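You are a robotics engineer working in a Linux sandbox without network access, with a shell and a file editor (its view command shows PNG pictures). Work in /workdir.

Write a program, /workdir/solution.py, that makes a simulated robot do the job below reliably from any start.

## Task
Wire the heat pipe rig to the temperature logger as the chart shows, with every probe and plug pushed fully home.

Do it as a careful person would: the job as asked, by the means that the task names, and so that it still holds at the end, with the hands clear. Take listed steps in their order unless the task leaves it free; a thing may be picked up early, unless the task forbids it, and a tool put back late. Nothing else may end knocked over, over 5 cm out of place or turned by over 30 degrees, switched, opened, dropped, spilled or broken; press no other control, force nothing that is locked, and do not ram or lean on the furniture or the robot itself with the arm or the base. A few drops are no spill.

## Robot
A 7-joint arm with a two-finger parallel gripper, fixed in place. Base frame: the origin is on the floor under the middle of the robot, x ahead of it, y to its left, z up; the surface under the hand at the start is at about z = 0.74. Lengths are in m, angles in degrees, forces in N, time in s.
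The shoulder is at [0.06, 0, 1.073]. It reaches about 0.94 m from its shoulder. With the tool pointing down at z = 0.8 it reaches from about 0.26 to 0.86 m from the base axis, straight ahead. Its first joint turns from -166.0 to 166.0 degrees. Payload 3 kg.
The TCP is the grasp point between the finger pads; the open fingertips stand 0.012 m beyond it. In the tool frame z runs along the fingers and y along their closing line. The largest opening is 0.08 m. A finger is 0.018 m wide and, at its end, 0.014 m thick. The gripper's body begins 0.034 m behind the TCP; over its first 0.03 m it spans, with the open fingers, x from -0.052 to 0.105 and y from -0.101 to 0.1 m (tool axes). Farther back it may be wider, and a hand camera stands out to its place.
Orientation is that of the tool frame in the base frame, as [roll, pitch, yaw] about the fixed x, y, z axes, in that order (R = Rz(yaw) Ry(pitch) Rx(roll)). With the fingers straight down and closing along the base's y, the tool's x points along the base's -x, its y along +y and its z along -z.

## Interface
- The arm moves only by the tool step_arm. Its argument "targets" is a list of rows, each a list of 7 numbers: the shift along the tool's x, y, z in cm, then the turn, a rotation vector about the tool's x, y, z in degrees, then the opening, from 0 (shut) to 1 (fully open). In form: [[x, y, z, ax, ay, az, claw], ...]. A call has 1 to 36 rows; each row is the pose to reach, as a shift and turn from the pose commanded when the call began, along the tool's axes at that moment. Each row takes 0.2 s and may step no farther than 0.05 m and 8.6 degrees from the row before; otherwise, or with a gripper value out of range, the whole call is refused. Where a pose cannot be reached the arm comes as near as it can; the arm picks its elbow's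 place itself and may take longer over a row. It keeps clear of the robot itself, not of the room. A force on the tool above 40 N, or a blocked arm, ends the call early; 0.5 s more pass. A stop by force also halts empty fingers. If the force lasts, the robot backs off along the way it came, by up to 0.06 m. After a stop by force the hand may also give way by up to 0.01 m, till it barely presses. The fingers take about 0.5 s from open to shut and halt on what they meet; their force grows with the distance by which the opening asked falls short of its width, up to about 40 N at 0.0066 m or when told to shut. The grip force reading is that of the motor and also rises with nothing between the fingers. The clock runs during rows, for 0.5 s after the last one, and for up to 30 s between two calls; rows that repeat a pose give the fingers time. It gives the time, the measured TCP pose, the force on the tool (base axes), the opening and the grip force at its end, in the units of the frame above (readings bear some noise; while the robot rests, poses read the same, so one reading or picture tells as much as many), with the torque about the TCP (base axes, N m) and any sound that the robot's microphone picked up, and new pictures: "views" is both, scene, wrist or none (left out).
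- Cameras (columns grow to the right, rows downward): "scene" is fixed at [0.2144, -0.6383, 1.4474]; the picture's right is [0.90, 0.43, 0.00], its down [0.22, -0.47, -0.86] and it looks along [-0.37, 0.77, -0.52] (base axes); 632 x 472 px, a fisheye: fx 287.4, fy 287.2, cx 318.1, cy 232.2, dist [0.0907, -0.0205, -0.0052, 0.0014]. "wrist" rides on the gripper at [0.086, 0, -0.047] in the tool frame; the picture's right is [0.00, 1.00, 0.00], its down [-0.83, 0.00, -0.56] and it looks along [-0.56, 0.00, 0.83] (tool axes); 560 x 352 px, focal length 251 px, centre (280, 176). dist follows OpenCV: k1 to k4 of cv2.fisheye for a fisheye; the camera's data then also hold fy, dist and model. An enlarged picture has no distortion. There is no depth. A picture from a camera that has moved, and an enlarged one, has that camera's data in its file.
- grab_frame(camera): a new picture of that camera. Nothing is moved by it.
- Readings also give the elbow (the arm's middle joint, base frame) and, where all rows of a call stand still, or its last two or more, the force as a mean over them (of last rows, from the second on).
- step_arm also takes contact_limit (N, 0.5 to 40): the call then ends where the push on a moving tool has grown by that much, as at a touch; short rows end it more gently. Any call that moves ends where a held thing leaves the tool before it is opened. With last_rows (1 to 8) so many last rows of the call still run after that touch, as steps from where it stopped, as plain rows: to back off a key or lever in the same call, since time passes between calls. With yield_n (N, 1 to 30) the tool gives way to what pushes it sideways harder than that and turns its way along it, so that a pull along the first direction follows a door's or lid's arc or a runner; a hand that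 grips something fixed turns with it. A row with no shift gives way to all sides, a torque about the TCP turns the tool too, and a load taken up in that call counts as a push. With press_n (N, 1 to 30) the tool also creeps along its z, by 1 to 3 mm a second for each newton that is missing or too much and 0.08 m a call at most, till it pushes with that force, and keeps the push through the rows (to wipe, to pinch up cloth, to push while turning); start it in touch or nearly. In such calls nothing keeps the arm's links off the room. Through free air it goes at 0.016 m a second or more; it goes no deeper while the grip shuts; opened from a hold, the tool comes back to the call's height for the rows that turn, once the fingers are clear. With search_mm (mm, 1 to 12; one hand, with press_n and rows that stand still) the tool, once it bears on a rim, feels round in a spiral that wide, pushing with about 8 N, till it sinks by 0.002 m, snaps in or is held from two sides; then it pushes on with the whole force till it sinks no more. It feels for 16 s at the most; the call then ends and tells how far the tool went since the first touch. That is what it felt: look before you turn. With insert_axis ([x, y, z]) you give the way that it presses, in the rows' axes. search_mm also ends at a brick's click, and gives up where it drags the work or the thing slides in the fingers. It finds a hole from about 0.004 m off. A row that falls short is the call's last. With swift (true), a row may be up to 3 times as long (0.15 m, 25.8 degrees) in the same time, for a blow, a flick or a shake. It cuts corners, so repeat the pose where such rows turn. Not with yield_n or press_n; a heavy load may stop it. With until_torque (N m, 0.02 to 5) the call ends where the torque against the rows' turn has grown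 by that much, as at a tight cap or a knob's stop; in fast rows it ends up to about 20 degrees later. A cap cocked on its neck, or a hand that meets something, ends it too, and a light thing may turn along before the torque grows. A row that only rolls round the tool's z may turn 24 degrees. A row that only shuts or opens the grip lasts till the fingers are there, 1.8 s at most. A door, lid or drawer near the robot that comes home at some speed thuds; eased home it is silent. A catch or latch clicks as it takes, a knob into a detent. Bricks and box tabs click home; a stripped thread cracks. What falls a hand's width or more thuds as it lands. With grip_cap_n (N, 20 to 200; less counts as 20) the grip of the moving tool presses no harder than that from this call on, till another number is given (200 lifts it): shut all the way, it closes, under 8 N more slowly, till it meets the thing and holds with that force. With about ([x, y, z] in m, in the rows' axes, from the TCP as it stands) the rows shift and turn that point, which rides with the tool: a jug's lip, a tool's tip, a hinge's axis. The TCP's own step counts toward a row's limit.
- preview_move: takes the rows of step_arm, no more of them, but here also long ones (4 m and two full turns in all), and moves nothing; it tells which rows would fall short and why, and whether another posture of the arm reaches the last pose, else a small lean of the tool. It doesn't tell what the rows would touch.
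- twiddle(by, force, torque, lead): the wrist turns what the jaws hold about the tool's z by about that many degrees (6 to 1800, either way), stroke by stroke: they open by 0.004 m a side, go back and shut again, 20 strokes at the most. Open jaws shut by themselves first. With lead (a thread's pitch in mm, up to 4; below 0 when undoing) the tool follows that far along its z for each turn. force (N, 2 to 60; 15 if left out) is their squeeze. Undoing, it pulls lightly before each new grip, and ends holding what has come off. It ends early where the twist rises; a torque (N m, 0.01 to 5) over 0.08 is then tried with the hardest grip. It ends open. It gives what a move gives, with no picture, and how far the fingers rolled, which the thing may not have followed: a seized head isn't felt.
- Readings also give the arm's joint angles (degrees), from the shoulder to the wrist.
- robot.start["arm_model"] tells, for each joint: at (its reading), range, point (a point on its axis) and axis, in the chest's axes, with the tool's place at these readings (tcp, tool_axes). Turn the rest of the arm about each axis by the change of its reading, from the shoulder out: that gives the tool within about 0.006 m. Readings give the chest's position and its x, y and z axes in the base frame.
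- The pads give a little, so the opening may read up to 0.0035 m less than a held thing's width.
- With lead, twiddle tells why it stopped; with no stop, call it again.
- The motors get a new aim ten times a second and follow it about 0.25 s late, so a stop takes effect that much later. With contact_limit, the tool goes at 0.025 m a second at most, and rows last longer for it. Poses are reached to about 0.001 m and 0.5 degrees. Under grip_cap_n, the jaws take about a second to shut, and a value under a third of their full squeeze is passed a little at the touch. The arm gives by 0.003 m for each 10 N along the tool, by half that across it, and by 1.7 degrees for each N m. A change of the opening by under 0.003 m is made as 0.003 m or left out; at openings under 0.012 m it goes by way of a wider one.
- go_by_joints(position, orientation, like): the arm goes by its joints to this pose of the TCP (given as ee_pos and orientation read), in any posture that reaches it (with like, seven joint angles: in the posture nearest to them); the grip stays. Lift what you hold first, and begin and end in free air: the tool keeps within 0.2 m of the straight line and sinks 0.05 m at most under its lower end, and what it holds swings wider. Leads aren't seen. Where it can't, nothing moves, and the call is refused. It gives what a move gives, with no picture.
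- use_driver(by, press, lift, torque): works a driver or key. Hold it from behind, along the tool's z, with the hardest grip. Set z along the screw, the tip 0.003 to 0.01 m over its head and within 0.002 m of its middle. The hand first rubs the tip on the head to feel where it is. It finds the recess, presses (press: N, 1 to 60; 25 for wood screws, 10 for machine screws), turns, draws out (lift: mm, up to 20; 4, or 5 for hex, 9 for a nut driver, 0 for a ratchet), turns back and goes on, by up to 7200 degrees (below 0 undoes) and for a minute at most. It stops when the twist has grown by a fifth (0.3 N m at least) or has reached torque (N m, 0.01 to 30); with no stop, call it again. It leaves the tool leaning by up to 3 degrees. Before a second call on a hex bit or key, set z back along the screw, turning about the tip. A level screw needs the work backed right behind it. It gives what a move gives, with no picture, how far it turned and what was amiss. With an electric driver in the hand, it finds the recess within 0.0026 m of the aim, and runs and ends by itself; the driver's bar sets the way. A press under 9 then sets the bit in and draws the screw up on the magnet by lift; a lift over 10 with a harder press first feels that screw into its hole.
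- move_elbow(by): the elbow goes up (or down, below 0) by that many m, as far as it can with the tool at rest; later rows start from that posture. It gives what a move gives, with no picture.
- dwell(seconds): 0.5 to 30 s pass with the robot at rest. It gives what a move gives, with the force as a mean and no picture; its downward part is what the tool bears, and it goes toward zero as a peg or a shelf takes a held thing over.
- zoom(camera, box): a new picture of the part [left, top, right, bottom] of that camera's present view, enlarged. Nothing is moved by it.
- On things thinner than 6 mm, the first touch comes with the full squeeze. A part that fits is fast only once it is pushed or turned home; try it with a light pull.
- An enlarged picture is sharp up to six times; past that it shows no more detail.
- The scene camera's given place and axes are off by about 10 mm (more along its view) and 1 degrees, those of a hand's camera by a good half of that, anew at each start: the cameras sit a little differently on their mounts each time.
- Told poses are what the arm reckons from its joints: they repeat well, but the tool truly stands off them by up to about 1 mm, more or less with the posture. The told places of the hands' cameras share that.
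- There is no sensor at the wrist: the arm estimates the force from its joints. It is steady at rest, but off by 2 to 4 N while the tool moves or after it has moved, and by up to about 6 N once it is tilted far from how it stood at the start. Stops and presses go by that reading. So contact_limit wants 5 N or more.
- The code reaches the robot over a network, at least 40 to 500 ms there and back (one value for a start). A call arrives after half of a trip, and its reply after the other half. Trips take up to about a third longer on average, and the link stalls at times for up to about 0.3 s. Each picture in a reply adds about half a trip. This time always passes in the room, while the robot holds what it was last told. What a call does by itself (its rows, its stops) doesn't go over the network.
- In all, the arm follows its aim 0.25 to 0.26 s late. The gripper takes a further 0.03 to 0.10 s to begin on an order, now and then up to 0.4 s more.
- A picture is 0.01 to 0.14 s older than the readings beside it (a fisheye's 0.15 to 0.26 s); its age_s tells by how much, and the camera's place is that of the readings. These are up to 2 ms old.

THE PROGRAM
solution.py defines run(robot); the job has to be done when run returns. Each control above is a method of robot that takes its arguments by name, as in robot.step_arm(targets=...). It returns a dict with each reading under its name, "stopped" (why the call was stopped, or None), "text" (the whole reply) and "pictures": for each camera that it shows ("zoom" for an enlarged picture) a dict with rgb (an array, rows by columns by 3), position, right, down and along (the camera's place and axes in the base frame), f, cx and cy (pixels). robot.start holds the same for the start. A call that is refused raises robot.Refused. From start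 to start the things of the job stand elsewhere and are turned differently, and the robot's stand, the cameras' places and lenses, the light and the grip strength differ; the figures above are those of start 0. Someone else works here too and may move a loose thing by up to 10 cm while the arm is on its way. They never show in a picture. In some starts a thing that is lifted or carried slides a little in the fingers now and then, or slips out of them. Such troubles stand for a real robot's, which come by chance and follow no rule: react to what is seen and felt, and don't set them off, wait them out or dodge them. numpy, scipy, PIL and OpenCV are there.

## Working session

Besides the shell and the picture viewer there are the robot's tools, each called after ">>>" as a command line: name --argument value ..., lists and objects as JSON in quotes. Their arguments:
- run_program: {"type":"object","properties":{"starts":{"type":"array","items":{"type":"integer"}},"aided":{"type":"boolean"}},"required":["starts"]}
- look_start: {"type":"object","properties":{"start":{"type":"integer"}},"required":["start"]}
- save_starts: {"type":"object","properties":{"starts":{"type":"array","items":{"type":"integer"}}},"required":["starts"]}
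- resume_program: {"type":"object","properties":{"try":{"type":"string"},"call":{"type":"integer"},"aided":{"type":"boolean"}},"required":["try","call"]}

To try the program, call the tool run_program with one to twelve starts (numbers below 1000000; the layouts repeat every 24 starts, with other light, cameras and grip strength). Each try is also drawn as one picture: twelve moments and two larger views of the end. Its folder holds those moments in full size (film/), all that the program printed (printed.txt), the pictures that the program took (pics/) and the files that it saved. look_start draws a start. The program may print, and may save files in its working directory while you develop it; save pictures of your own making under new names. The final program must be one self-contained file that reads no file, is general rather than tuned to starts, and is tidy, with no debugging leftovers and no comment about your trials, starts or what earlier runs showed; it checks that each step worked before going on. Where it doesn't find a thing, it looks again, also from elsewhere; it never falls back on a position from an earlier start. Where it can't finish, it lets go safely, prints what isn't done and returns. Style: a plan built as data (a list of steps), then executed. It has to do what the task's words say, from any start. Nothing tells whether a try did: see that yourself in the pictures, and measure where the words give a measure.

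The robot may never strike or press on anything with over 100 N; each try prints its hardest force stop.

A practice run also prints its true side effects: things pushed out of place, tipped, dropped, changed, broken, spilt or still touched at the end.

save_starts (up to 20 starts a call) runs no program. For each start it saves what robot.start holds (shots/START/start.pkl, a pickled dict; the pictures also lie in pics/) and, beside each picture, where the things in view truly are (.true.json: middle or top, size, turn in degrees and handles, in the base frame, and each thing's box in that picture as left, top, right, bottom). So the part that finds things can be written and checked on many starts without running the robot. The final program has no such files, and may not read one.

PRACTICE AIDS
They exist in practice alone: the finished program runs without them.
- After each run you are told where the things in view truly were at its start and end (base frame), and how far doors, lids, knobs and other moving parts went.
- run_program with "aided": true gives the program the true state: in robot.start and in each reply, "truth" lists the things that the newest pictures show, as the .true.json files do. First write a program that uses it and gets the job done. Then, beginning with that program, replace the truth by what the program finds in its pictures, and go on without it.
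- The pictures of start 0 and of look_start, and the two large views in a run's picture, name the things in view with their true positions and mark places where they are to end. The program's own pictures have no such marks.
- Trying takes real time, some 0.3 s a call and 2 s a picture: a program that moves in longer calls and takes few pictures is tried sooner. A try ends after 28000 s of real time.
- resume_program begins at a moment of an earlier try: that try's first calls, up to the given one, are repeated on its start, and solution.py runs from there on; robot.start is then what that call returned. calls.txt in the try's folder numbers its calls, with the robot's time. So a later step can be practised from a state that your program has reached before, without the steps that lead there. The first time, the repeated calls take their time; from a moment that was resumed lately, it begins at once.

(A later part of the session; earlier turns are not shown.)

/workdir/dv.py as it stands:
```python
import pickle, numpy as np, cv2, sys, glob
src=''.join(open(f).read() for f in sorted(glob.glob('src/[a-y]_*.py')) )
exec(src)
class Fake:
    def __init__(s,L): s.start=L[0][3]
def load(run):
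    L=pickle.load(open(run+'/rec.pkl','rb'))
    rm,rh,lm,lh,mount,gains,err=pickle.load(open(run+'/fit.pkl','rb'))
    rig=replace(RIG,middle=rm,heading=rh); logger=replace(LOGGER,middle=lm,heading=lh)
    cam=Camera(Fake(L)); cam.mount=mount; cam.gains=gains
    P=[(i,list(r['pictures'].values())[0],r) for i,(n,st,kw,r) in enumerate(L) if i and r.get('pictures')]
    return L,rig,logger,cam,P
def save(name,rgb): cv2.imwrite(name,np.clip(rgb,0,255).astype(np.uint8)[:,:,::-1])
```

```bash
cd /workdir; python - <<'EOF'
from dv import *
for s in (0,1,2,3,5,9,10,11,12,13,14,15):
    L,rig,logger,cam,P=load(f'runs/009_start{s}')
    seen={}
    for i,(n,st,kw,r) in enumerate(L):
        for t in r.get('truth') or []:
            c=np.array(t.get('centre',t.get('top',[0,0,0])))
            if t['name'] in seen and np.linalg.norm(seen[t['name']]-c)>0.003: print(s,i,t['name'],seen[t['name']],c)
            seen[t['name']]=c
print(L[0][3]['truth'])
EOF
cat runs/009_start5/printed.txt
```

```text
0 0 red plug [0.364 0.544 0.748] [0.679 0.131 0.748]
0 0 thermocouple lead [0.65  0.215 0.743] [0.486 0.282 0.743]
0 0 steel probe [0.475 0.41  0.748] [0.327 0.49  0.748]
0 0 yellow plug [0.824 0.019 0.748] [0.645 0.074 0.748]
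0 0 thermocouple lead [0.486 0.282 0.743] [0.546 0.12  0.743]
0 0 steel probe [0.327 0.49  0.748] [0.34  0.283 0.748]
0 0 yellow plug [0.645 0.074 0.748] [ 0.751 -0.043  0.748]
0 0 thermocouple lead [0.546 0.12  0.743] [0.48  0.064 0.743]
0 0 steel probe [0.34  0.283 0.748] [0.287 0.241 0.748]
0 0 yellow plug [ 0.751 -0.043  0.748] [ 0.673 -0.113  0.748]
0 1 red plug [0.679 0.131 0.748] [0.364 0.544 0.748]
0 1 red plug [0.364 0.544 0.748] [0.679 0.131 0.748]
0 1 thermocouple lead [0.48  0.064 0.743] [0.65  0.215 0.743]
0 1 steel probe [0.287 0.241 0.748] [0.475 0.41  0.748]
0 1 yellow plug [ 0.673 -0.113  0.748] [0.824 0.019 0.748]
0 1 thermocouple lead [0.65  0.215 0.743] [0.486 0.282 0.743]
0 1 steel probe [0.475 0.41  0.748] [0.327 0.49  0.748]
0 1 yellow plug [0.824 0.019 0.748] [0.645 0.074 0.748]
0 1 thermocouple lead [0.486 0.282 0.743] [0.546 0.12  0.743]
0 1 steel probe [0.327 0.49  0.748] [0.34  0.283 0.748]
0 1 yellow plug [0.645 0.074 0.748] [ 0.751 -0.043  0.748]
0 1 thermocouple lead [0.546 0.12  0.743] [0.48  0.064 0.743]
0 1 steel probe [0.34  0.283 0.748] [0.287 0.241 0.748]
0 1 yellow plug [ 0.751 -0.043  0.748] [ 0.673 -0.113  0.748]
0 2 red plug [0.679 0.131 0.748] [0.364 0.544 0.748]
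0 2 red plug [0.364 0.544 0.748] [0.679 0.131 0.748]
0 2 thermocouple lead [0.48  0.064 0.743] [0.65  0.215 0.743]
0 2 steel probe [0.287 0.241 0.748] [0.475 0.41  0.748]
0 2 yellow plug [ 0.673 -0.113  0.748] [0.824 0.019 0.748]
0 2 thermocouple lead [0.65  0.215 0.743] [0.486 0.282 0.743]
0 2 steel probe [0.475 0.41  0.748] [0.327 0.49  0.748]
0 2 yellow plug [0.824 0.019 0.748] [0.645 0.074 0.748]
0 2 thermocouple lead [0.486 0.282 0.743] [0.546 0.12  0.743]
0 2 steel probe [0.327 0.49  0.748] [0.34  0.283 0.748]
0 2 yellow plug [0.645 0.074 0.748] [ 0.751 -0.043  0.748]
0 2 thermocouple lead [0.546 0.12  0.743] [0.48  0.064 0.743]
0 2 steel probe [0.34  0.283 0.748] [0.287 0.241 0.748]
0 2 yellow plug [ 0.751 -0.043  0.748] [ 0.673 -0.113  0.748]
0 3 red plug [0.679 0.131 0.748] [0.364 0.544 0.748]
0 3 red plug [0.364 0.544 0.748] [0.679 0.131 0.748]
0 3 thermocouple lead [0.48  0.064 0.743] [0.65  0.215 0.743]
0 3 steel probe [0.287 0.241 0.748] [0.475 0.41  0.748]
0 3 yellow plug [ 0.673 -0.113  0.748] [0.824 0.019 0.748]
0 3 thermocouple lead [0.65  0.215 0.743] [0.486 0.282 0.743]
0 3 steel probe [0.475 0.41  0.748] [0.327 0.49  0.748]
0 3 yellow plug [0.824 0.019 0.748] [0.645 0.074 0.748]
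0 3 thermocouple lead [0.486 0.282 0.743] [0.546 0.12  0.743]
0 3 steel probe [0.327 0.49  0.748] [0.34  0.283 0.748]
0 3 yellow plug [0.645 0.074 0.748] [ 0.751 -0.043  0.748]
0 3 thermocouple lead [0.546 0.12  0.743] [0.48  0.064 0.743]
0 3 steel probe [0.34  0.283 0.748] [0.287 0.241 0.748]
0 3 yellow plug [ 0.751 -0.043  0.748] [ 0.673 -0.113  0.748]
0 4 red plug [0.679 0.131 0.748] [0.364 0.544 0.748]
0 4 red plug [0.364 0.544 0.748] [0.679 0.131 0.748]
0 4 thermocouple lead [0.48  0.064 0.743] [0.65  0.215 0.743]
0 4 steel probe [0.287 0.241 0.748] [0.475 0.41  0.748]
0 4 yellow plug [ 0.673 -0.113  0.748] [0.824 0.019 0.748]
0 4 thermocouple lead [0.65  0.215 0.743] [0.486 0.282 0.743]
0 4 steel probe [0.475 0.41  0.748] [0.327 0.49  0.748]
0 4 yellow plug [0.824 0.019 0.748] [0.645 0.074 0.748]
0 4 thermocouple lead [0.486 0.282 0.743] [0.546 0.12  0.743]
0 4 steel probe [0.327 0.49  0.748] [0.34  0.283 0.748]
0 4 yellow plug [0.645 0.074 0.748] [ 0.751 -0.043  0.748]
0 4 thermocouple lead [0.546 0.12  0.743] [0.48  0.064 0.743]
0 4 steel probe [0.34  0.283 0.748] [0.287 0.241 0.748]
0 4 yellow plug [ 0.751 -0.043  0.748] [ 0.673 -0.113  0.748]
0 5 red plug [0.679 0.131 0.748] [0.364 0.544 0.748]
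0 5 red plug [0.364 0.544 0.748] [0.679 0.131 0.748]
0 5 thermocouple lead [0.48  0.064 0.743] [0.65  0.215 0.743]
0 5 steel probe [0.287 0.241 0.748] [0.475 0.41  0.748]
0 5 yellow plug [ 0.673 -0.113  0.748] [0.824 0.019 0.748]
0 5 thermocouple lead [0.65  0.215 0.743] [0.486 0.282 0.743]
0 5 steel probe [0.475 0.41  0.748] [0.327 0.49  0.748]
0 5 yellow plug [0.824 0.019 0.748] [0.645 0.074 0.748]
0 5 thermocouple lead [0.486 0.282 0.743] [0.546 0.12  0.743]
0 5 steel probe [0.327 0.49  0.748] [0.34  0.283 0.748]
0 5 yellow plug [0.645 0.074 0.748] [ 0.751 -0.043  0.748]
0 5 thermocouple lead [0.546 0.12  0.743] [0.48  0.064 0.743]
0 5 steel probe [0.34  0.283 0.748] [0.287 0.241 0.748]
0 5 yellow plug [ 0.751 -0.043  0.748] [ 0.673 -0.113  0.748]
0 6 red plug [0.679 0.131 0.748] [0.364 0.544 0.748]
0 6 red plug [0.364 0.544 0.748] [0.679 0.131 0.748]
0 6 thermocouple lead [0.48  0.064 0.743] [0.65  0.215 0.743]
0 6 steel probe [0.287 0.241 0.748] [0.475 0.41  0.748]
0 6 yellow plug [ 0.673 -0.113  0.748] [0.824 0.019 0.748]
0 6 thermocouple lead [0.65  0.215 0.743] [0.486 0.282 0.743]
0 6 steel probe [0.475 0.41  0.748] [0.327 0.49  0.748]
0 6 yellow plug [0.824 0.019 0.748] [0.645 0.074 0.748]
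0 6 thermocouple lead [0.486 0.282 0.743] [0.546 0.12  0.743]
0 6 steel probe [0.327 0.49  0.748] [0.34  0.283 0.748]
0 6 yellow plug [0.645 0.074 0.748] [ 0.751 -0.043  0.748]
0 6 thermocouple lead [0.546 0.12  0.743] [0.48  0.064 0.743]
0 6 steel probe [0.34  0.283 0.748] [0.287 0.241 0.748]
0 6 yellow plug [ 0.751 -0.043  0.748] [ 0.673 -0.113  0.748]
0 7 red plug [0.679 0.131 0.748] [0.364 0.544 0.748]
0 7 red plug [0.364 0.544 0.748] [0.679 0.131 0.748]
0 7 thermocouple lead [0.48  0.064 0.743] [0.65  0.215 0.743]
0 7 steel probe [0.287 0.241 0.748] [0.475 0.41  0.748]
0 7 yellow plug [ 0.673 -0.113  0.748] [0.824 0.019 0.748]
0 7 thermocouple lead [0.65  0.215 0.743] [0.486 0.282 0.743]
0 7 steel probe [0.475 0.41  0.748] [0.327 0.49  0.748]
0 7 yellow plug [0.824 0.019 0.748] [0.645 0.074 0.748]
0 7 thermocouple lead [0.486 0.282 0.743] [0.546 0.12  0.743]
0 7 steel probe [0.327 0.49  0.748] [0.34  0.283 0.748]
0 7 yellow plug [0.645 0.074 0.748] [ 0.751 -0.043  0.748]
0 7 thermocouple lead [0.546 0.12  0.743] [0.48  0.064 0.743]
0 7 steel probe [0.34  0.283 0.748] [0.287 0.241 0.748]
0 7 yellow plug [ 0.751 -0.043  0.748] [ 0.673 -0.113  0.748]
0 8 red plug [0.679 0.131 0.748] [0.364 0.544 0.748]
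0 8 red plug [0.364 0.544 0.748] [0.679 0.131 0.748]
0 8 thermocouple lead [0.48  0.064 0.743] [0.65  0.215 0.743]
0 8 steel probe [0.287 0.241 0.748] [0.475 0.41  0.748]
0 8 yellow plug [ 0.673 -0.113  0.748] [0.824 0.019 0.748]
0 8 thermocouple lead [0.65  0.215 0.743] [0.486 0.282 0.743]
0 8 steel probe [0.475 0.41  0.748] [0.327 0.49  0.748]
0 8 yellow plug [0.824 0.019 0.748] [0.645 0.074 0.748]
0 8 thermocouple lead [0.486 0.282 0.743] [0.546 0.12  0.743]
0 8 steel probe [0.327 0.49  0.748] [0.34  0.283 0.748]
0 8 yellow plug [0.645 0.074 0.748] [ 0.751 -0.043  0.748]
0 8 thermocouple lead [0.546 0.12  0.743] [0.48  0.064 0.743]
0 8 steel probe [0.34  0.283 0.748] [0.287 0.241 0.748]
0 8 yellow plug [ 0.751 -0.043  0.748] [ 0.673 -0.113  0.748]
0 9 red plug [0.679 0.131 0.748] [0.364 0.544 0.748]
0 9 red plug [0.364 0.544 0.748] [0.679 0.131 0.748]
0 9 thermocouple lead [0.48  0.064 0.743] [0.65  0.215 0.743]
0 9 steel probe [0.287 0.241 0.748] [0.475 0.41  0.748]
0 9 yellow plug [ 0.673 -0.113  0.748] [0.824 0.019 0.748]
0 9 thermocouple lead [0.65  0.215 0.743] [0.486 0.282 0.743]
0 9 steel probe [0.475 0.41  0.748] [0.327 0.49  0.748]
0 9 yellow plug [0.824 0.019 0.748] [0.645 0.074 0.748]
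0 9 thermocouple lead [0.486 0.282 0.743] [0.546 0.12  0.743]
0 9 steel probe [0.327 0.49  0.748] [0.34  0.283 0.748]
0 9 yellow plug [0.645 0.074 0.748] [ 0.751 -0.043  0.748]
0 9 thermocouple lead [0.546 0.12  0.743] [0.48  0.064 0.743]
0 9 steel probe [0.34  0.283 0.748] [0.287 0.241 0.748]
0 9 yellow plug [ 0.751 -0.043  0.748] [ 0.673 -0.113  0.748]
0 10 red plug [0.679 0.131 0.748] [0.364 0.544 0.748]
0 10 red plug [0.364 0.544 0.748] [0.679 0.131 0.748]
0 10 thermocouple lead [0.48  0.064 0.743] [0.65  0.215 0.743]
0 10 steel probe [0.287 0.241 0.748] [0.475 0.41  0.748]
0 10 yellow plug [ 0.673 -0.113  0.748] [0.824 0.019 0.748]
0 10 thermocouple lead [0.65  0.215 0.743] [0.486 0.282 0.743]
0 10 steel probe [0.475 0.41  0.748] [0.327 0.49  0.748]
0 10 yellow plug [0.824 0.019 0.748] [0.645 0.074 0.748]
0 10 thermocouple lead [0.486 0.282 0.743] [0.546 0.12  0.743]
0 10 steel probe [0.327 0.49  0.748] [0.34  0.283 0.748]
0 10 yellow plug [0.645 0.074 0.748] [ 0.751 -0.043  0.748]
0 10 thermocouple lead [0.546 0.12  0.743] [0.48  0.064 0.743]
0 10 steel probe [0.34  0.283 0.748] [0.287 0.241 0.748]
0 10 yellow plug [ 0.751 -0.043  0.748] [ 0.673 -0.113  0.748]
0 11 red plug [0.679 0.131 0.748] [0.364 0.544 0.748]
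0 11 red plug [0.364 0.544 0.748] [0.679 0.131 0.748]
0 11 thermocouple lead [0.48  0.064 0.743] [0.65  0.215 0.743]
0 11 steel probe [0.287 0.241 0.748] [0.475 0.41  0.748]
0 11 yellow plug [ 0.673 -0.113  0.748] [0.824 0.019 0.748]
0 11 thermocouple lead [0.65  0.215 0.743] [0.486 0.282 0.743]
0 11 steel probe [0.475 0.41  0.748] [0.327 0.49  0.748]
0 11 yellow plug [0.824 0.019 0.748] [0.645 0.074 0.748]
0 11 thermocouple lead [0.486 0.282 0.743] [0.546 0.12  0.743]
0 11 steel probe [0.327 0.49  0.748] [0.34  0.283 0.748]
0 11 yellow plug [0.645 0.074 0.748] [ 0.751 -0.043  0.748]
0 11 thermocouple lead [0.546 0.12  0.743] [0.48  0.064 0.743]
0 11 steel probe [0.34  0.283 0.748] [0.287 0.241 0.748]
0 11 yellow plug [ 0.751 -0.043  0.748] [ 0.673 -0.113  0.748]
0 12 red plug [0.679 0.131 0.748] [0.364 0.544 0.748]
0 12 red plug [0.364 0.544 0.748] [0.679 0.131 0.748]
0 12 thermocouple lead [0.48  0.064 0.743] [0.65  0.215 0.743]
0 12 steel probe [0.287 0.241 0.748] [0.475 0.41  0.748]
0 12 yellow plug [ 0.673 -0.113  0.748] [0.824 0.019 0.748]
0 12 thermocouple lead [0.65  0.215 0.743] [0.486 0.282 0.743]
0 12 steel probe [0.475 0.41  0.748] [0.327 0.49  0.748]
0 12 yellow plug [0.824 0.019 0.748] [0.645 0.074 0.748]
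0 12 thermocouple lead [0.486 0.282 0.743] [0.546 0.12  0.743]
0 12 steel probe [0.327 0.49  0.748] [0.34  0.283 0.748]
0 12 yellow plug [0.645 0.074 0.748] [ 0.751 -0.043  0.748]
0 12 thermocouple lead [0.546 0.12  0.743] [0.48  0.064 0.743]
0 12 steel probe [0.34  0.283 0.748] [0.287 0.241 0.748]
0 12 yellow plug [ 0.751 -0.043  0.748] [ 0.673 -0.113  0.748]
0 13 red plug [0.679 0.131 0.748] [0.364 0.544 0.748]
0 13 red plug [0.364 0.544 0.748] [0.679 0.131 0.748]
0 13 thermocouple lead [0.48  0.064 0.743] [0.65  0.215 0.743]
0 13 steel probe [0.287 0.241 0.748] [0.475 0.41  0.748]
0 13 yellow plug [ 0.673 -0.113  0.748] [0.824 0.019 0.748]
0 13 thermocouple lead [0.65  0.215 0.743] [0.486 0.282 0.743]
0 13 steel probe [0.475 0.41  0.748] [0.327 0.49  0.748]
0 13 yellow plug [0.824 0.019 0.748] [0.645 0.074 0.748]
0 13 thermocouple lead [0.486 0.282 0.743] [0.546 0.12  0.743]
0 13 steel probe [0.327 0.49  0.748] [0.34  0.283 0.748]
0 13 yellow plug [0.645 0.074 0.748] [ 0.751 -0.043  0.748]
0 13 thermocouple lead [0.546 0.12  0.743] [0.48  0.064 0.743]
0 13 steel probe [0.34  0.283 0.748] [0.287 0.241 0.748]
0 13 yellow plug [ 0.751 -0.043  0.748] [ 0.673 -0.113  0.748]
0 14 red plug [0.679 0.131 0.748] [0.364 0.544 0.748]
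0 14 red plug [0.364 0.544 0.748] [0.679 0.131 0.748]
0 14 thermocouple lead [0.48  0.064 0.743] [0.65  0.215 0.743]
0 14 steel probe [0.287 0.241 0.748] [0.475 0.41  0.748]
0 14 yellow plug [ 0.673 -0.113  0.748] [0.824 0.019 0.748]
0 14 thermocouple lead [0.65  0.215 0.743] [0.486 0.282 0.743]
0 14 steel probe [0.475 0.41  0.748] [0.327 0.49  0.748]
0 14 yellow plug [0.824 0.019 0.748] [0.645 0.074 0.748]
0 14 thermocouple lead [0.486 0.282 0.743] [0.546 0.12  0.743]
0 14 steel probe [0.327 0.49  0.748] [0.34  0.283 0.748]
0 14 yellow plug [0.645 0.074 0.748] [ 0.751 -0.043  0.748]
0 14 thermocouple lead [0.546 0.12  0.743] [0.48  0.064 0.743]
0 14 steel probe [0.34  0.283 0.748] [0.287 0.241 0.748]
0 14 yellow plug [ 0.751 -0.043  0.748] [ 0.673 -0.113  0.748]
0 15 red plug [0.679 0.131 0.748] [0.364 0.544 0.748]
0 15 red plug [0.364 0.544 0.748] [0.679 0.131 0.748]
0 15 thermocouple lead [0.48  0.064 0.743] [0.65  0.215 0.743]
0 15 steel probe [0.287 0.241 0.748] [0.475 0.41  0.748]
0 15 yellow plug [ 0.673 -0.113  0.748] [0.824 0.019 0.748]
0 15 thermocouple lead [0.65  0.215 0.743] [0.486 0.282 0.743]
0 15 steel probe [0.475 0.41  0.748] [0.327 0.49  0.748]
0 15 yellow plug [0.824 0.019 0.748] [0.645 0.074 0.748]
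0 15 thermocouple lead [0.486 0.282 0.743] [0.546 0.12  0.743]
0 15 steel probe [0.327 0.49  0.748] [0.34  0.283 0.748]
0 15 yellow plug [0.645 0.074 0.748] [ 0.751 -0.043  0.748]
0 15 thermocouple lead [0.546 0.12  0.743] [0.48  0.064 0.743]
0 15 steel probe [0.34  0.283 0.748] [0.287 0.241 0.748]
0 15 yellow plug [ 0.751 -0.043  0.748] [ 0.673 -0.113  0.748]
0 16 red plug [0.679 0.131 0.748] [0.364 0.544 0.748]
0 16 red plug [0.364 0.544 0.748] [0.679 0.131 0.748]
0 16 thermocouple lead [0.48  0.064 0.743] [0.65  0.215 0.743]
0 16 steel probe [0.287 0.241 0.748] [0.475 0.41  0.748]
0 16 yellow plug [ 0.673 -0.113  0.748] [0.824 0.019 0.748]
0 16 thermocouple lead [0.65  0.215 0.743] [0.486 0.282 0.743]
0 16 steel probe [0.475 0.41  0.748] [0.327 0.49  0.748]
0 16 yellow plug [0.824 0.019 0.748] [0.645 0.074 0.748]
0 16 thermocouple lead [0.486 0.282 0.743] [0.546 0.12  0.743]
0 16 steel probe [0.327 0.49  0.748] [0.34  0.283 0.748]
0 16 yellow plug [0.645 0.074 0.748] [ 0.751 -0.043  0.748]
0 16 thermocouple lead [0.546 0.12  0.743] [0.48  0.064 0.743]
0 16 steel probe [0.34  0.283 0.748] [0.287 0.241 0.748]
0 16 yellow plug [ 0.751 -0.043  0.748] [ 0.673 -0.113  0.748]
0 17 red plug [0.679 0.131 0.748] [0.364 0.544 0.748]
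0 17 red plug [0.364 0.544 0.748] [0.679 0.131 0.748]
0 17 thermocouple lead [0.48  0.064 0.743] [0.65  0.215 0.743]
0 17 steel probe [0.287 0.241 0.748] [0.475 0.41  0.748]
0 17 yellow plug [ 0.673 -0.113  0.748] [0.824 0.019 0.748]
0 17 thermocouple lead [0.65  0.215 0.743] [0.486 0.282 0.743]
0 17 steel probe [0.475 0.41  0.748] [0.327 0.49  0.748]
0 17 yellow plug [0.824 0.019 0.748] [0.645 0.074 0.748]
0 17 thermocouple lead [0.486 0.282 0.743] [0.546 0.12  0.743]
0 17 steel probe [0.327 0.49  0.748] [0.34  0.283 0.748]
0 17 yellow plug [0.645 0.074 0.748] [ 0.751 -0.043  0.748]
0 17 thermocouple lead [0.546 0.12  0.743] [0.48  0.064 0.743]
0 17 steel probe [0.34  0.283 0.748] [0.287 0.241 0.748]
0 17 yellow plug [ 0.751 -0.043  0.748] [ 0.673 -0.113  0.748]
0 18 red plug [0.679 0.131 0.748] [0.364 0.544 0.748]
0 18 red plug [0.364 0.544 0.748] [0.679 0.131 0.748]
0 18 thermocouple lead [0.48  0.064 0.743] [0.65  0.215 0.743]
0 18 steel probe [0.287 0.241 0.748] [0.475 0.41  0.748]
0 18 yellow plug [ 0.673 -0.113  0.748] [0.824 0.019 0.748]
0 18 thermocouple lead [0.65  0.215 0.743] [0.486 0.282 0.743]
0 18 steel probe [0.475 0.41  0.748] [0.327 0.49  0.748]
0 18 yellow plug [0.824 0.019 0.748] [0.645 0.074 0.748]
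0 18 thermocouple lead [0.486 0.282 0.743] [0.546 0.12  0.743]
< truncated lines 258-7549 >
...plug [0.592 0.04  0.748] [ 0.665 -0.062  0.748]
15 31 red plug [0.695 0.009 0.748] [0.385 0.425 0.748]
15 31 red plug [0.385 0.425 0.748] [0.695 0.009 0.748]
15 31 thermocouple lead [0.488 0.129 0.743] [0.658 0.226 0.743]
15 31 steel probe [0.351 0.35  0.748] [0.476 0.415 0.748]
15 31 yellow plug [ 0.665 -0.062  0.748] [0.841 0.039 0.748]
15 31 thermocouple lead [0.658 0.226 0.743] [0.453 0.283 0.743]
15 31 steel probe [0.476 0.415 0.748] [0.282 0.48  0.748]
15 31 yellow plug [0.841 0.039 0.748] [0.624 0.084 0.748]
15 31 thermocouple lead [0.453 0.283 0.743] [0.384 0.192 0.744]
15 31 steel probe [0.282 0.48  0.748] [0.197 0.375 0.748]
15 31 yellow plug [0.624 0.084 0.748] [0.592 0.04  0.748]
15 31 thermocouple lead [0.384 0.192 0.744] [0.488 0.129 0.743]
15 31 steel probe [0.197 0.375 0.748] [0.351 0.35  0.748]
15 31 yellow plug [0.592 0.04  0.748] [ 0.665 -0.062  0.748]
15 32 red plug [0.695 0.009 0.748] [0.385 0.425 0.748]
15 32 red plug [0.385 0.425 0.748] [0.695 0.009 0.748]
15 32 thermocouple lead [0.488 0.129 0.743] [0.658 0.226 0.743]
15 32 steel probe [0.351 0.35  0.748] [0.476 0.415 0.748]
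15 32 yellow plug [ 0.665 -0.062  0.748] [0.841 0.039 0.748]
15 32 thermocouple lead [0.658 0.226 0.743] [0.453 0.283 0.743]
15 32 steel probe [0.476 0.415 0.748] [0.282 0.48  0.748]
15 32 yellow plug [0.841 0.039 0.748] [0.624 0.084 0.748]
15 32 thermocouple lead [0.453 0.283 0.743] [0.384 0.192 0.744]
15 32 steel probe [0.282 0.48  0.748] [0.197 0.375 0.748]
15 32 yellow plug [0.624 0.084 0.748] [0.592 0.04  0.748]
15 32 thermocouple lead [0.384 0.192 0.744] [0.488 0.129 0.743]
15 32 steel probe [0.197 0.375 0.748] [0.351 0.35  0.748]
15 32 yellow plug [0.592 0.04  0.748] [ 0.665 -0.062  0.748]
15 33 red plug [0.695 0.009 0.748] [0.385 0.425 0.748]
15 33 red plug [0.385 0.425 0.748] [0.695 0.009 0.748]
15 33 thermocouple lead [0.488 0.129 0.743] [0.658 0.226 0.743]
15 33 steel probe [0.351 0.35  0.748] [0.476 0.415 0.748]
15 33 yellow plug [ 0.665 -0.062  0.748] [0.841 0.039 0.748]
15 33 thermocouple lead [0.658 0.226 0.743] [0.453 0.283 0.743]
15 33 steel probe [0.476 0.415 0.748] [0.282 0.48  0.748]
15 33 yellow plug [0.841 0.039 0.748] [0.624 0.084 0.748]
15 33 thermocouple lead [0.453 0.283 0.743] [0.384 0.192 0.744]
15 33 steel probe [0.282 0.48  0.748] [0.197 0.375 0.748]
15 33 yellow plug [0.624 0.084 0.748] [0.592 0.04  0.748]
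15 33 thermocouple lead [0.384 0.192 0.744] [0.488 0.129 0.743]
15 33 steel probe [0.197 0.375 0.748] [0.351 0.35  0.748]
15 33 yellow plug [0.592 0.04  0.748] [ 0.665 -0.062  0.748]
15 34 red plug [0.695 0.009 0.748] [0.385 0.425 0.748]
15 34 red plug [0.385 0.425 0.748] [0.695 0.009 0.748]
15 34 thermocouple lead [0.488 0.129 0.743] [0.658 0.226 0.743]
15 34 steel probe [0.351 0.35  0.748] [0.476 0.415 0.748]
15 34 yellow plug [ 0.665 -0.062  0.748] [0.841 0.039 0.748]
15 34 thermocouple lead [0.658 0.226 0.743] [0.453 0.283 0.743]
15 34 steel probe [0.476 0.415 0.748] [0.282 0.48  0.748]
15 34 yellow plug [0.841 0.039 0.748] [0.624 0.084 0.748]
15 34 thermocouple lead [0.453 0.283 0.743] [0.384 0.192 0.744]
15 34 steel probe [0.282 0.48  0.748] [0.197 0.375 0.748]
15 34 yellow plug [0.624 0.084 0.748] [0.592 0.04  0.748]
15 34 thermocouple lead [0.384 0.192 0.744] [0.488 0.129 0.743]
15 34 steel probe [0.197 0.375 0.748] [0.351 0.35  0.748]
15 34 yellow plug [0.592 0.04  0.748] [ 0.665 -0.062  0.748]
15 35 red plug [0.695 0.009 0.748] [0.385 0.425 0.748]
15 35 red plug [0.385 0.425 0.748] [0.695 0.009 0.748]
15 35 thermocouple lead [0.488 0.129 0.743] [0.658 0.226 0.743]
15 35 steel probe [0.351 0.35  0.748] [0.476 0.415 0.748]
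15 35 yellow plug [ 0.665 -0.062  0.748] [0.841 0.039 0.748]
15 35 thermocouple lead [0.658 0.226 0.743] [0.453 0.283 0.743]
15 35 steel probe [0.476 0.415 0.748] [0.282 0.48  0.748]
15 35 yellow plug [0.841 0.039 0.748] [0.624 0.084 0.748]
15 35 thermocouple lead [0.453 0.283 0.743] [0.384 0.192 0.744]
15 35 steel probe [0.282 0.48  0.748] [0.197 0.375 0.748]
15 35 yellow plug [0.624 0.084 0.748] [0.592 0.04  0.748]
15 35 thermocouple lead [0.384 0.192 0.744] [0.488 0.129 0.743]
15 35 steel probe [0.197 0.375 0.748] [0.351 0.35  0.748]
15 35 yellow plug [0.592 0.04  0.748] [ 0.665 -0.062  0.748]
15 36 red plug [0.695 0.009 0.748] [0.385 0.425 0.748]
15 36 red plug [0.385 0.425 0.748] [0.695 0.009 0.748]
15 36 thermocouple lead [0.488 0.129 0.743] [0.658 0.226 0.743]
15 36 steel probe [0.351 0.35  0.748] [0.476 0.415 0.748]
15 36 yellow plug [ 0.665 -0.062  0.748] [0.841 0.039 0.748]
15 36 thermocouple lead [0.658 0.226 0.743] [0.453 0.283 0.743]
15 36 steel probe [0.476 0.415 0.748] [0.282 0.48  0.748]
15 36 yellow plug [0.841 0.039 0.748] [0.624 0.084 0.748]
15 36 thermocouple lead [0.453 0.283 0.743] [0.384 0.192 0.744]
15 36 steel probe [0.282 0.48  0.748] [0.197 0.375 0.748]
15 36 yellow plug [0.624 0.084 0.748] [0.592 0.04  0.748]
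15 36 thermocouple lead [0.384 0.192 0.744] [0.488 0.129 0.743]
15 36 steel probe [0.197 0.375 0.748] [0.351 0.35  0.748]
15 36 yellow plug [0.592 0.04  0.748] [ 0.665 -0.062  0.748]
15 37 red plug [0.695 0.009 0.748] [0.385 0.425 0.748]
15 37 red plug [0.385 0.425 0.748] [0.695 0.009 0.748]
15 37 thermocouple lead [0.488 0.129 0.743] [0.658 0.226 0.743]
15 37 steel probe [0.351 0.35  0.748] [0.476 0.415 0.748]
15 37 yellow plug [ 0.665 -0.062  0.748] [0.841 0.039 0.748]
15 37 thermocouple lead [0.658 0.226 0.743] [0.453 0.283 0.743]
15 37 steel probe [0.476 0.415 0.748] [0.282 0.48  0.748]
15 37 yellow plug [0.841 0.039 0.748] [0.624 0.084 0.748]
15 37 thermocouple lead [0.453 0.283 0.743] [0.384 0.192 0.744]
15 37 steel probe [0.282 0.48  0.748] [0.197 0.375 0.748]
15 37 yellow plug [0.624 0.084 0.748] [0.592 0.04  0.748]
15 37 thermocouple lead [0.384 0.192 0.744] [0.488 0.129 0.743]
15 37 steel probe [0.197 0.375 0.748] [0.351 0.35  0.748]
15 37 yellow plug [0.592 0.04  0.748] [ 0.665 -0.062  0.748]
15 38 red plug [0.695 0.009 0.748] [0.385 0.425 0.748]
15 38 red plug [0.385 0.425 0.748] [0.695 0.009 0.748]
15 38 thermocouple lead [0.488 0.129 0.743] [0.658 0.226 0.743]
15 38 steel probe [0.351 0.35  0.748] [0.476 0.415 0.748]
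15 38 yellow plug [ 0.665 -0.062  0.748] [0.841 0.039 0.748]
15 38 thermocouple lead [0.658 0.226 0.743] [0.453 0.283 0.743]
15 38 steel probe [0.476 0.415 0.748] [0.282 0.48  0.748]
15 38 yellow plug [0.841 0.039 0.748] [0.624 0.084 0.748]
15 38 thermocouple lead [0.453 0.283 0.743] [0.384 0.192 0.744]
15 38 steel probe [0.282 0.48  0.748] [0.197 0.375 0.748]
15 38 yellow plug [0.624 0.084 0.748] [0.592 0.04  0.748]
15 38 thermocouple lead [0.384 0.192 0.744] [0.488 0.129 0.743]
15 38 steel probe [0.197 0.375 0.748] [0.351 0.35  0.748]
15 38 yellow plug [0.592 0.04  0.748] [ 0.665 -0.062  0.748]
15 39 red plug [0.695 0.009 0.748] [0.385 0.425 0.748]
15 39 red plug [0.385 0.425 0.748] [0.695 0.009 0.748]
15 39 thermocouple lead [0.488 0.129 0.743] [0.658 0.226 0.743]
15 39 steel probe [0.351 0.35  0.748] [0.476 0.415 0.748]
15 39 yellow plug [ 0.665 -0.062  0.748] [0.841 0.039 0.748]
15 39 thermocouple lead [0.658 0.226 0.743] [0.453 0.283 0.743]
15 39 steel probe [0.476 0.415 0.748] [0.282 0.48  0.748]
15 39 yellow plug [0.841 0.039 0.748] [0.624 0.084 0.748]
15 39 thermocouple lead [0.453 0.283 0.743] [0.384 0.192 0.744]
15 39 steel probe [0.282 0.48  0.748] [0.197 0.375 0.748]
15 39 yellow plug [0.624 0.084 0.748] [0.592 0.04  0.748]
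15 39 thermocouple lead [0.384 0.192 0.744] [0.488 0.129 0.743]
15 39 steel probe [0.197 0.375 0.748] [0.351 0.35  0.748]
15 39 yellow plug [0.592 0.04  0.748] [ 0.665 -0.062  0.748]
15 40 red plug [0.695 0.009 0.748] [0.385 0.425 0.748]
15 40 red plug [0.385 0.425 0.748] [0.695 0.009 0.748]
15 40 thermocouple lead [0.488 0.129 0.743] [0.658 0.226 0.743]
15 40 steel probe [0.351 0.35  0.748] [0.476 0.415 0.748]
15 40 yellow plug [ 0.665 -0.062  0.748] [0.841 0.039 0.748]
15 40 thermocouple lead [0.658 0.226 0.743] [0.453 0.283 0.743]
15 40 steel probe [0.476 0.415 0.748] [0.282 0.48  0.748]
15 40 yellow plug [0.841 0.039 0.748] [0.624 0.084 0.748]
15 40 thermocouple lead [0.453 0.283 0.743] [0.384 0.192 0.744]
15 40 steel probe [0.282 0.48  0.748] [0.197 0.375 0.748]
15 40 yellow plug [0.624 0.084 0.748] [0.592 0.04  0.748]
15 40 thermocouple lead [0.384 0.192 0.744] [0.488 0.129 0.743]
15 40 steel probe [0.197 0.375 0.748] [0.351 0.35  0.748]
15 40 yellow plug [0.592 0.04  0.748] [ 0.665 -0.062  0.748]
15 41 red plug [0.695 0.009 0.748] [0.385 0.425 0.748]
15 41 red plug [0.385 0.425 0.748] [0.695 0.009 0.748]
15 41 thermocouple lead [0.488 0.129 0.743] [0.658 0.226 0.743]
15 41 steel probe [0.351 0.35  0.748] [0.476 0.415 0.748]
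15 41 yellow plug [ 0.665 -0.062  0.748] [0.841 0.039 0.748]
15 41 thermocouple lead [0.658 0.226 0.743] [0.453 0.283 0.743]
15 41 steel probe [0.476 0.415 0.748] [0.282 0.48  0.748]
15 41 yellow plug [0.841 0.039 0.748] [0.624 0.084 0.748]
15 41 thermocouple lead [0.453 0.283 0.743] [0.384 0.192 0.744]
15 41 steel probe [0.282 0.48  0.748] [0.197 0.375 0.748]
15 41 yellow plug [0.624 0.084 0.748] [0.592 0.04  0.748]
15 41 thermocouple lead [0.384 0.192 0.744] [0.488 0.129 0.743]
15 41 steel probe [0.197 0.375 0.748] [0.351 0.35  0.748]
15 41 yellow plug [0.592 0.04  0.748] [ 0.665 -0.062  0.748]
15 42 red plug [0.695 0.009 0.748] [0.385 0.425 0.748]
15 42 red plug [0.385 0.425 0.748] [0.695 0.009 0.748]
15 42 thermocouple lead [0.488 0.129 0.743] [0.658 0.226 0.743]
15 42 steel probe [0.351 0.35  0.748] [0.476 0.415 0.748]
15 42 yellow plug [ 0.665 -0.062  0.748] [0.841 0.039 0.748]
15 42 thermocouple lead [0.658 0.226 0.743] [0.453 0.283 0.743]
15 42 steel probe [0.476 0.415 0.748] [0.282 0.48  0.748]
15 42 yellow plug [0.841 0.039 0.748] [0.624 0.084 0.748]
15 42 thermocouple lead [0.453 0.283 0.743] [0.384 0.192 0.744]
15 42 steel probe [0.282 0.48  0.748] [0.197 0.375 0.748]
15 42 yellow plug [0.624 0.084 0.748] [0.592 0.04  0.748]
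15 42 thermocouple lead [0.384 0.192 0.744] [0.488 0.129 0.743]
15 42 steel probe [0.197 0.375 0.748] [0.351 0.35  0.748]
15 42 yellow plug [0.592 0.04  0.748] [ 0.665 -0.062  0.748]
15 43 red plug [0.695 0.009 0.748] [0.385 0.425 0.748]
15 43 red plug [0.385 0.425 0.748] [0.695 0.009 0.748]
15 43 thermocouple lead [0.488 0.129 0.743] [0.658 0.226 0.743]
15 43 steel probe [0.351 0.35  0.748] [0.476 0.415 0.748]
15 43 yellow plug [ 0.665 -0.062  0.748] [0.841 0.039 0.748]
15 43 thermocouple lead [0.658 0.226 0.743] [0.453 0.283 0.743]
15 43 steel probe [0.476 0.415 0.748] [0.282 0.48  0.748]
15 43 yellow plug [0.841 0.039 0.748] [0.624 0.084 0.748]
15 43 thermocouple lead [0.453 0.283 0.743] [0.384 0.192 0.744]
15 43 steel probe [0.282 0.48  0.748] [0.197 0.375 0.748]
15 43 yellow plug [0.624 0.084 0.748] [0.592 0.04  0.748]
15 43 thermocouple lead [0.384 0.192 0.744] [0.488 0.129 0.743]
15 43 steel probe [0.197 0.375 0.748] [0.351 0.35  0.748]
15 43 yellow plug [0.592 0.04  0.748] [ 0.665 -0.062  0.748]
15 44 red plug [0.695 0.009 0.748] [0.385 0.425 0.748]
15 44 red plug [0.385 0.425 0.748] [0.695 0.009 0.748]
15 44 thermocouple lead [0.488 0.129 0.743] [0.658 0.226 0.743]
15 44 steel probe [0.351 0.35  0.748] [0.476 0.415 0.748]
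15 44 yellow plug [ 0.665 -0.062  0.748] [0.841 0.039 0.748]
15 44 thermocouple lead [0.658 0.226 0.743] [0.453 0.283 0.743]
15 44 steel probe [0.476 0.415 0.748] [0.282 0.48  0.748]
15 44 yellow plug [0.841 0.039 0.748] [0.624 0.084 0.748]
15 44 thermocouple lead [0.453 0.283 0.743] [0.384 0.192 0.744]
15 44 steel probe [0.282 0.48  0.748] [0.197 0.375 0.748]
15 44 yellow plug [0.624 0.084 0.748] [0.592 0.04  0.748]
15 44 thermocouple lead [0.384 0.192 0.744] [0.488 0.129 0.743]
15 44 steel probe [0.197 0.375 0.748] [0.351 0.35  0.748]
15 44 yellow plug [0.592 0.04  0.748] [ 0.665 -0.062  0.748]
15 45 red plug [0.695 0.009 0.748] [0.385 0.425 0.748]
15 45 red plug [0.385 0.425 0.748] [0.695 0.009 0.748]
15 45 thermocouple lead [0.488 0.129 0.743] [0.658 0.226 0.743]
15 45 steel probe [0.351 0.35  0.748] [0.476 0.415 0.748]
15 45 yellow plug [ 0.665 -0.062  0.748] [0.841 0.039 0.748]
15 45 thermocouple lead [0.658 0.226 0.743] [0.453 0.283 0.743]
15 45 steel probe [0.476 0.415 0.748] [0.282 0.48  0.748]
15 45 yellow plug [0.841 0.039 0.748] [0.624 0.084 0.748]
15 45 thermocouple lead [0.453 0.283 0.743] [0.384 0.192 0.744]
15 45 steel probe [0.282 0.48  0.748] [0.197 0.375 0.748]
15 45 yellow plug [0.624 0.084 0.748] [0.592 0.04  0.748]
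15 45 thermocouple lead [0.384 0.192 0.744] [0.488 0.129 0.743]
15 45 steel probe [0.197 0.375 0.748] [0.351 0.35  0.748]
15 45 yellow plug [0.592 0.04  0.748] [ 0.665 -0.062  0.748]
[{'name': 'heater lead', 'centre': [0.542, 0.218, 0.743], 'corners': [[0.399, 0.407, 0.748], [0.399, 0.407, 0.748], [0.684, 0.029, 0.748], [0.684, 0.029, 0.748]], 'top_z': 0.748}, {'name': 'red plug', 'centre': [0.385, 0.425, 0.748], 'size': [0.016, 0.016, 0.05], 'yaw': 36.0, 'tilt': 90, 'foot_top_z': [0.74, 0.756]}, {'name': 'red plug', 'centre': [0.695, 0.009, 0.748], 'size': [0.016, 0.016, 0.05], 'yaw': -151.0, 'tilt': 90, 'foot_top_z': [0.74, 0.756]}, {'name': 'thermocouple lead', 'centre': [0.658, 0.226, 0.743], 'corners': [[0.823, 0.056, 0.748], [0.493, 0.397, 0.748], [0.493, 0.397, 0.748], [0.823, 0.056, 0.748]], 'top_z': 0.748}, {'name': 'steel probe', 'centre': [0.476, 0.415, 0.748], 'size': [0.016, 0.016, 0.054], 'yaw': 44.0, 'tilt': 90, 'foot_top_z': [0.74, 0.756]}, {'name': 'yellow plug', 'centre': [0.841, 0.039, 0.748], 'size': [0.024, 0.016, 0.054], 'yaw': -136.0, 'tilt': 90, 'foot_top_z': [0.74, 0.756]}, {'name': 'thermocouple lead', 'centre': [0.453, 0.283, 0.743], 'corners': [[0.298, 0.462, 0.748], [0.298, 0.462, 0.748], [0.608, 0.103, 0.748], [0.608, 0.103, 0.748]], 'top_z': 0.748}, {'name': 'steel probe', 'centre': [0.282, 0.48, 0.748], 'size': [0.016, 0.016, 0.054], 'yaw': 41.0, 'tilt': 90, 'foot_top_z': [0.74, 0.756]}, {'name': 'yellow plug', 'centre': [0.624, 0.084, 0.748], 'size': [0.024, 0.016, 0.054], 'yaw': -139.0, 'tilt': 90, 'foot_top_z': [0.74, 0.756]}, {'name': 'thermocouple lead', 'centre': [0.384, 0.192, 0.744], 'corners': [[0.569, 0.05, 0.748], [0.216, 0.358, 0.748], [0.216, 0.358, 0.748], [0.569, 0.05, 0.748]], 'top_z': 0.749}, {'name': 'steel probe', 'centre':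 [0.197, 0.375, 0.748], 'size': [0.016, 0.016, 0.054], 'yaw': 47.0, 'tilt': 90, 'foot_top_z': [0.74, 0.756]}, {'name': 'yellow plug', 'centre': [0.592, 0.04, 0.748], 'size': [0.024, 0.016, 0.054], 'yaw': -113.0, 'tilt': 90, 'foot_top_z': [0.74, 0.756]}, {'name': 'thermocouple lead', 'centre': [0.488, 0.129, 0.743], 'corners': [[0.359, 0.326, 0.748], [0.359, 0.326, 0.748], [0.647, -0.046, 0.748], [0.647, -0.046, 0.748]], 'top_z': 0.748}, {'name': 'steel probe', 'centre': [0.351, 0.35, 0.748], 'size': [0.016, 0.016, 0.054], 'yaw': 19.0, 'tilt': 90, 'foot_top_z': [0.74, 0.756]}, {'name': 'yellow plug', 'centre': [0.665, -0.062, 0.748], 'size': [0.024, 0.016, 0.054], 'yaw': -131.0, 'tilt': 90, 'foot_top_z': [0.74, 0.756]}]
```

```bash
cd /workdir; python - <<'EOF' | head -30
from dv import *
for s in (0,1,2,3,5,9,10,11,12,13,14,15):
    L,rig,logger,cam,P=load(f'runs/009_start{s}')
    T=[[t['centre'] for t in r['truth'] if t['name'] in('red plug','steel probe','yellow plug')] for n,st,kw,r in L if r.get('truth')]
    T=[np.array(t) for t in T if len(t)==10]
    print(s,len(T),max(np.abs(t-T[0]).max() for t in T))
EOF
```

```text
0 48 0.0
1 46 0.0
2 47 0.0
3 46 0.0
5 48 0.0
9 46 0.0
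10 48 0.0
11 52 0.0
12 39 0.0
13 46 0.0
14 44 0.0
15 46 0.0
```

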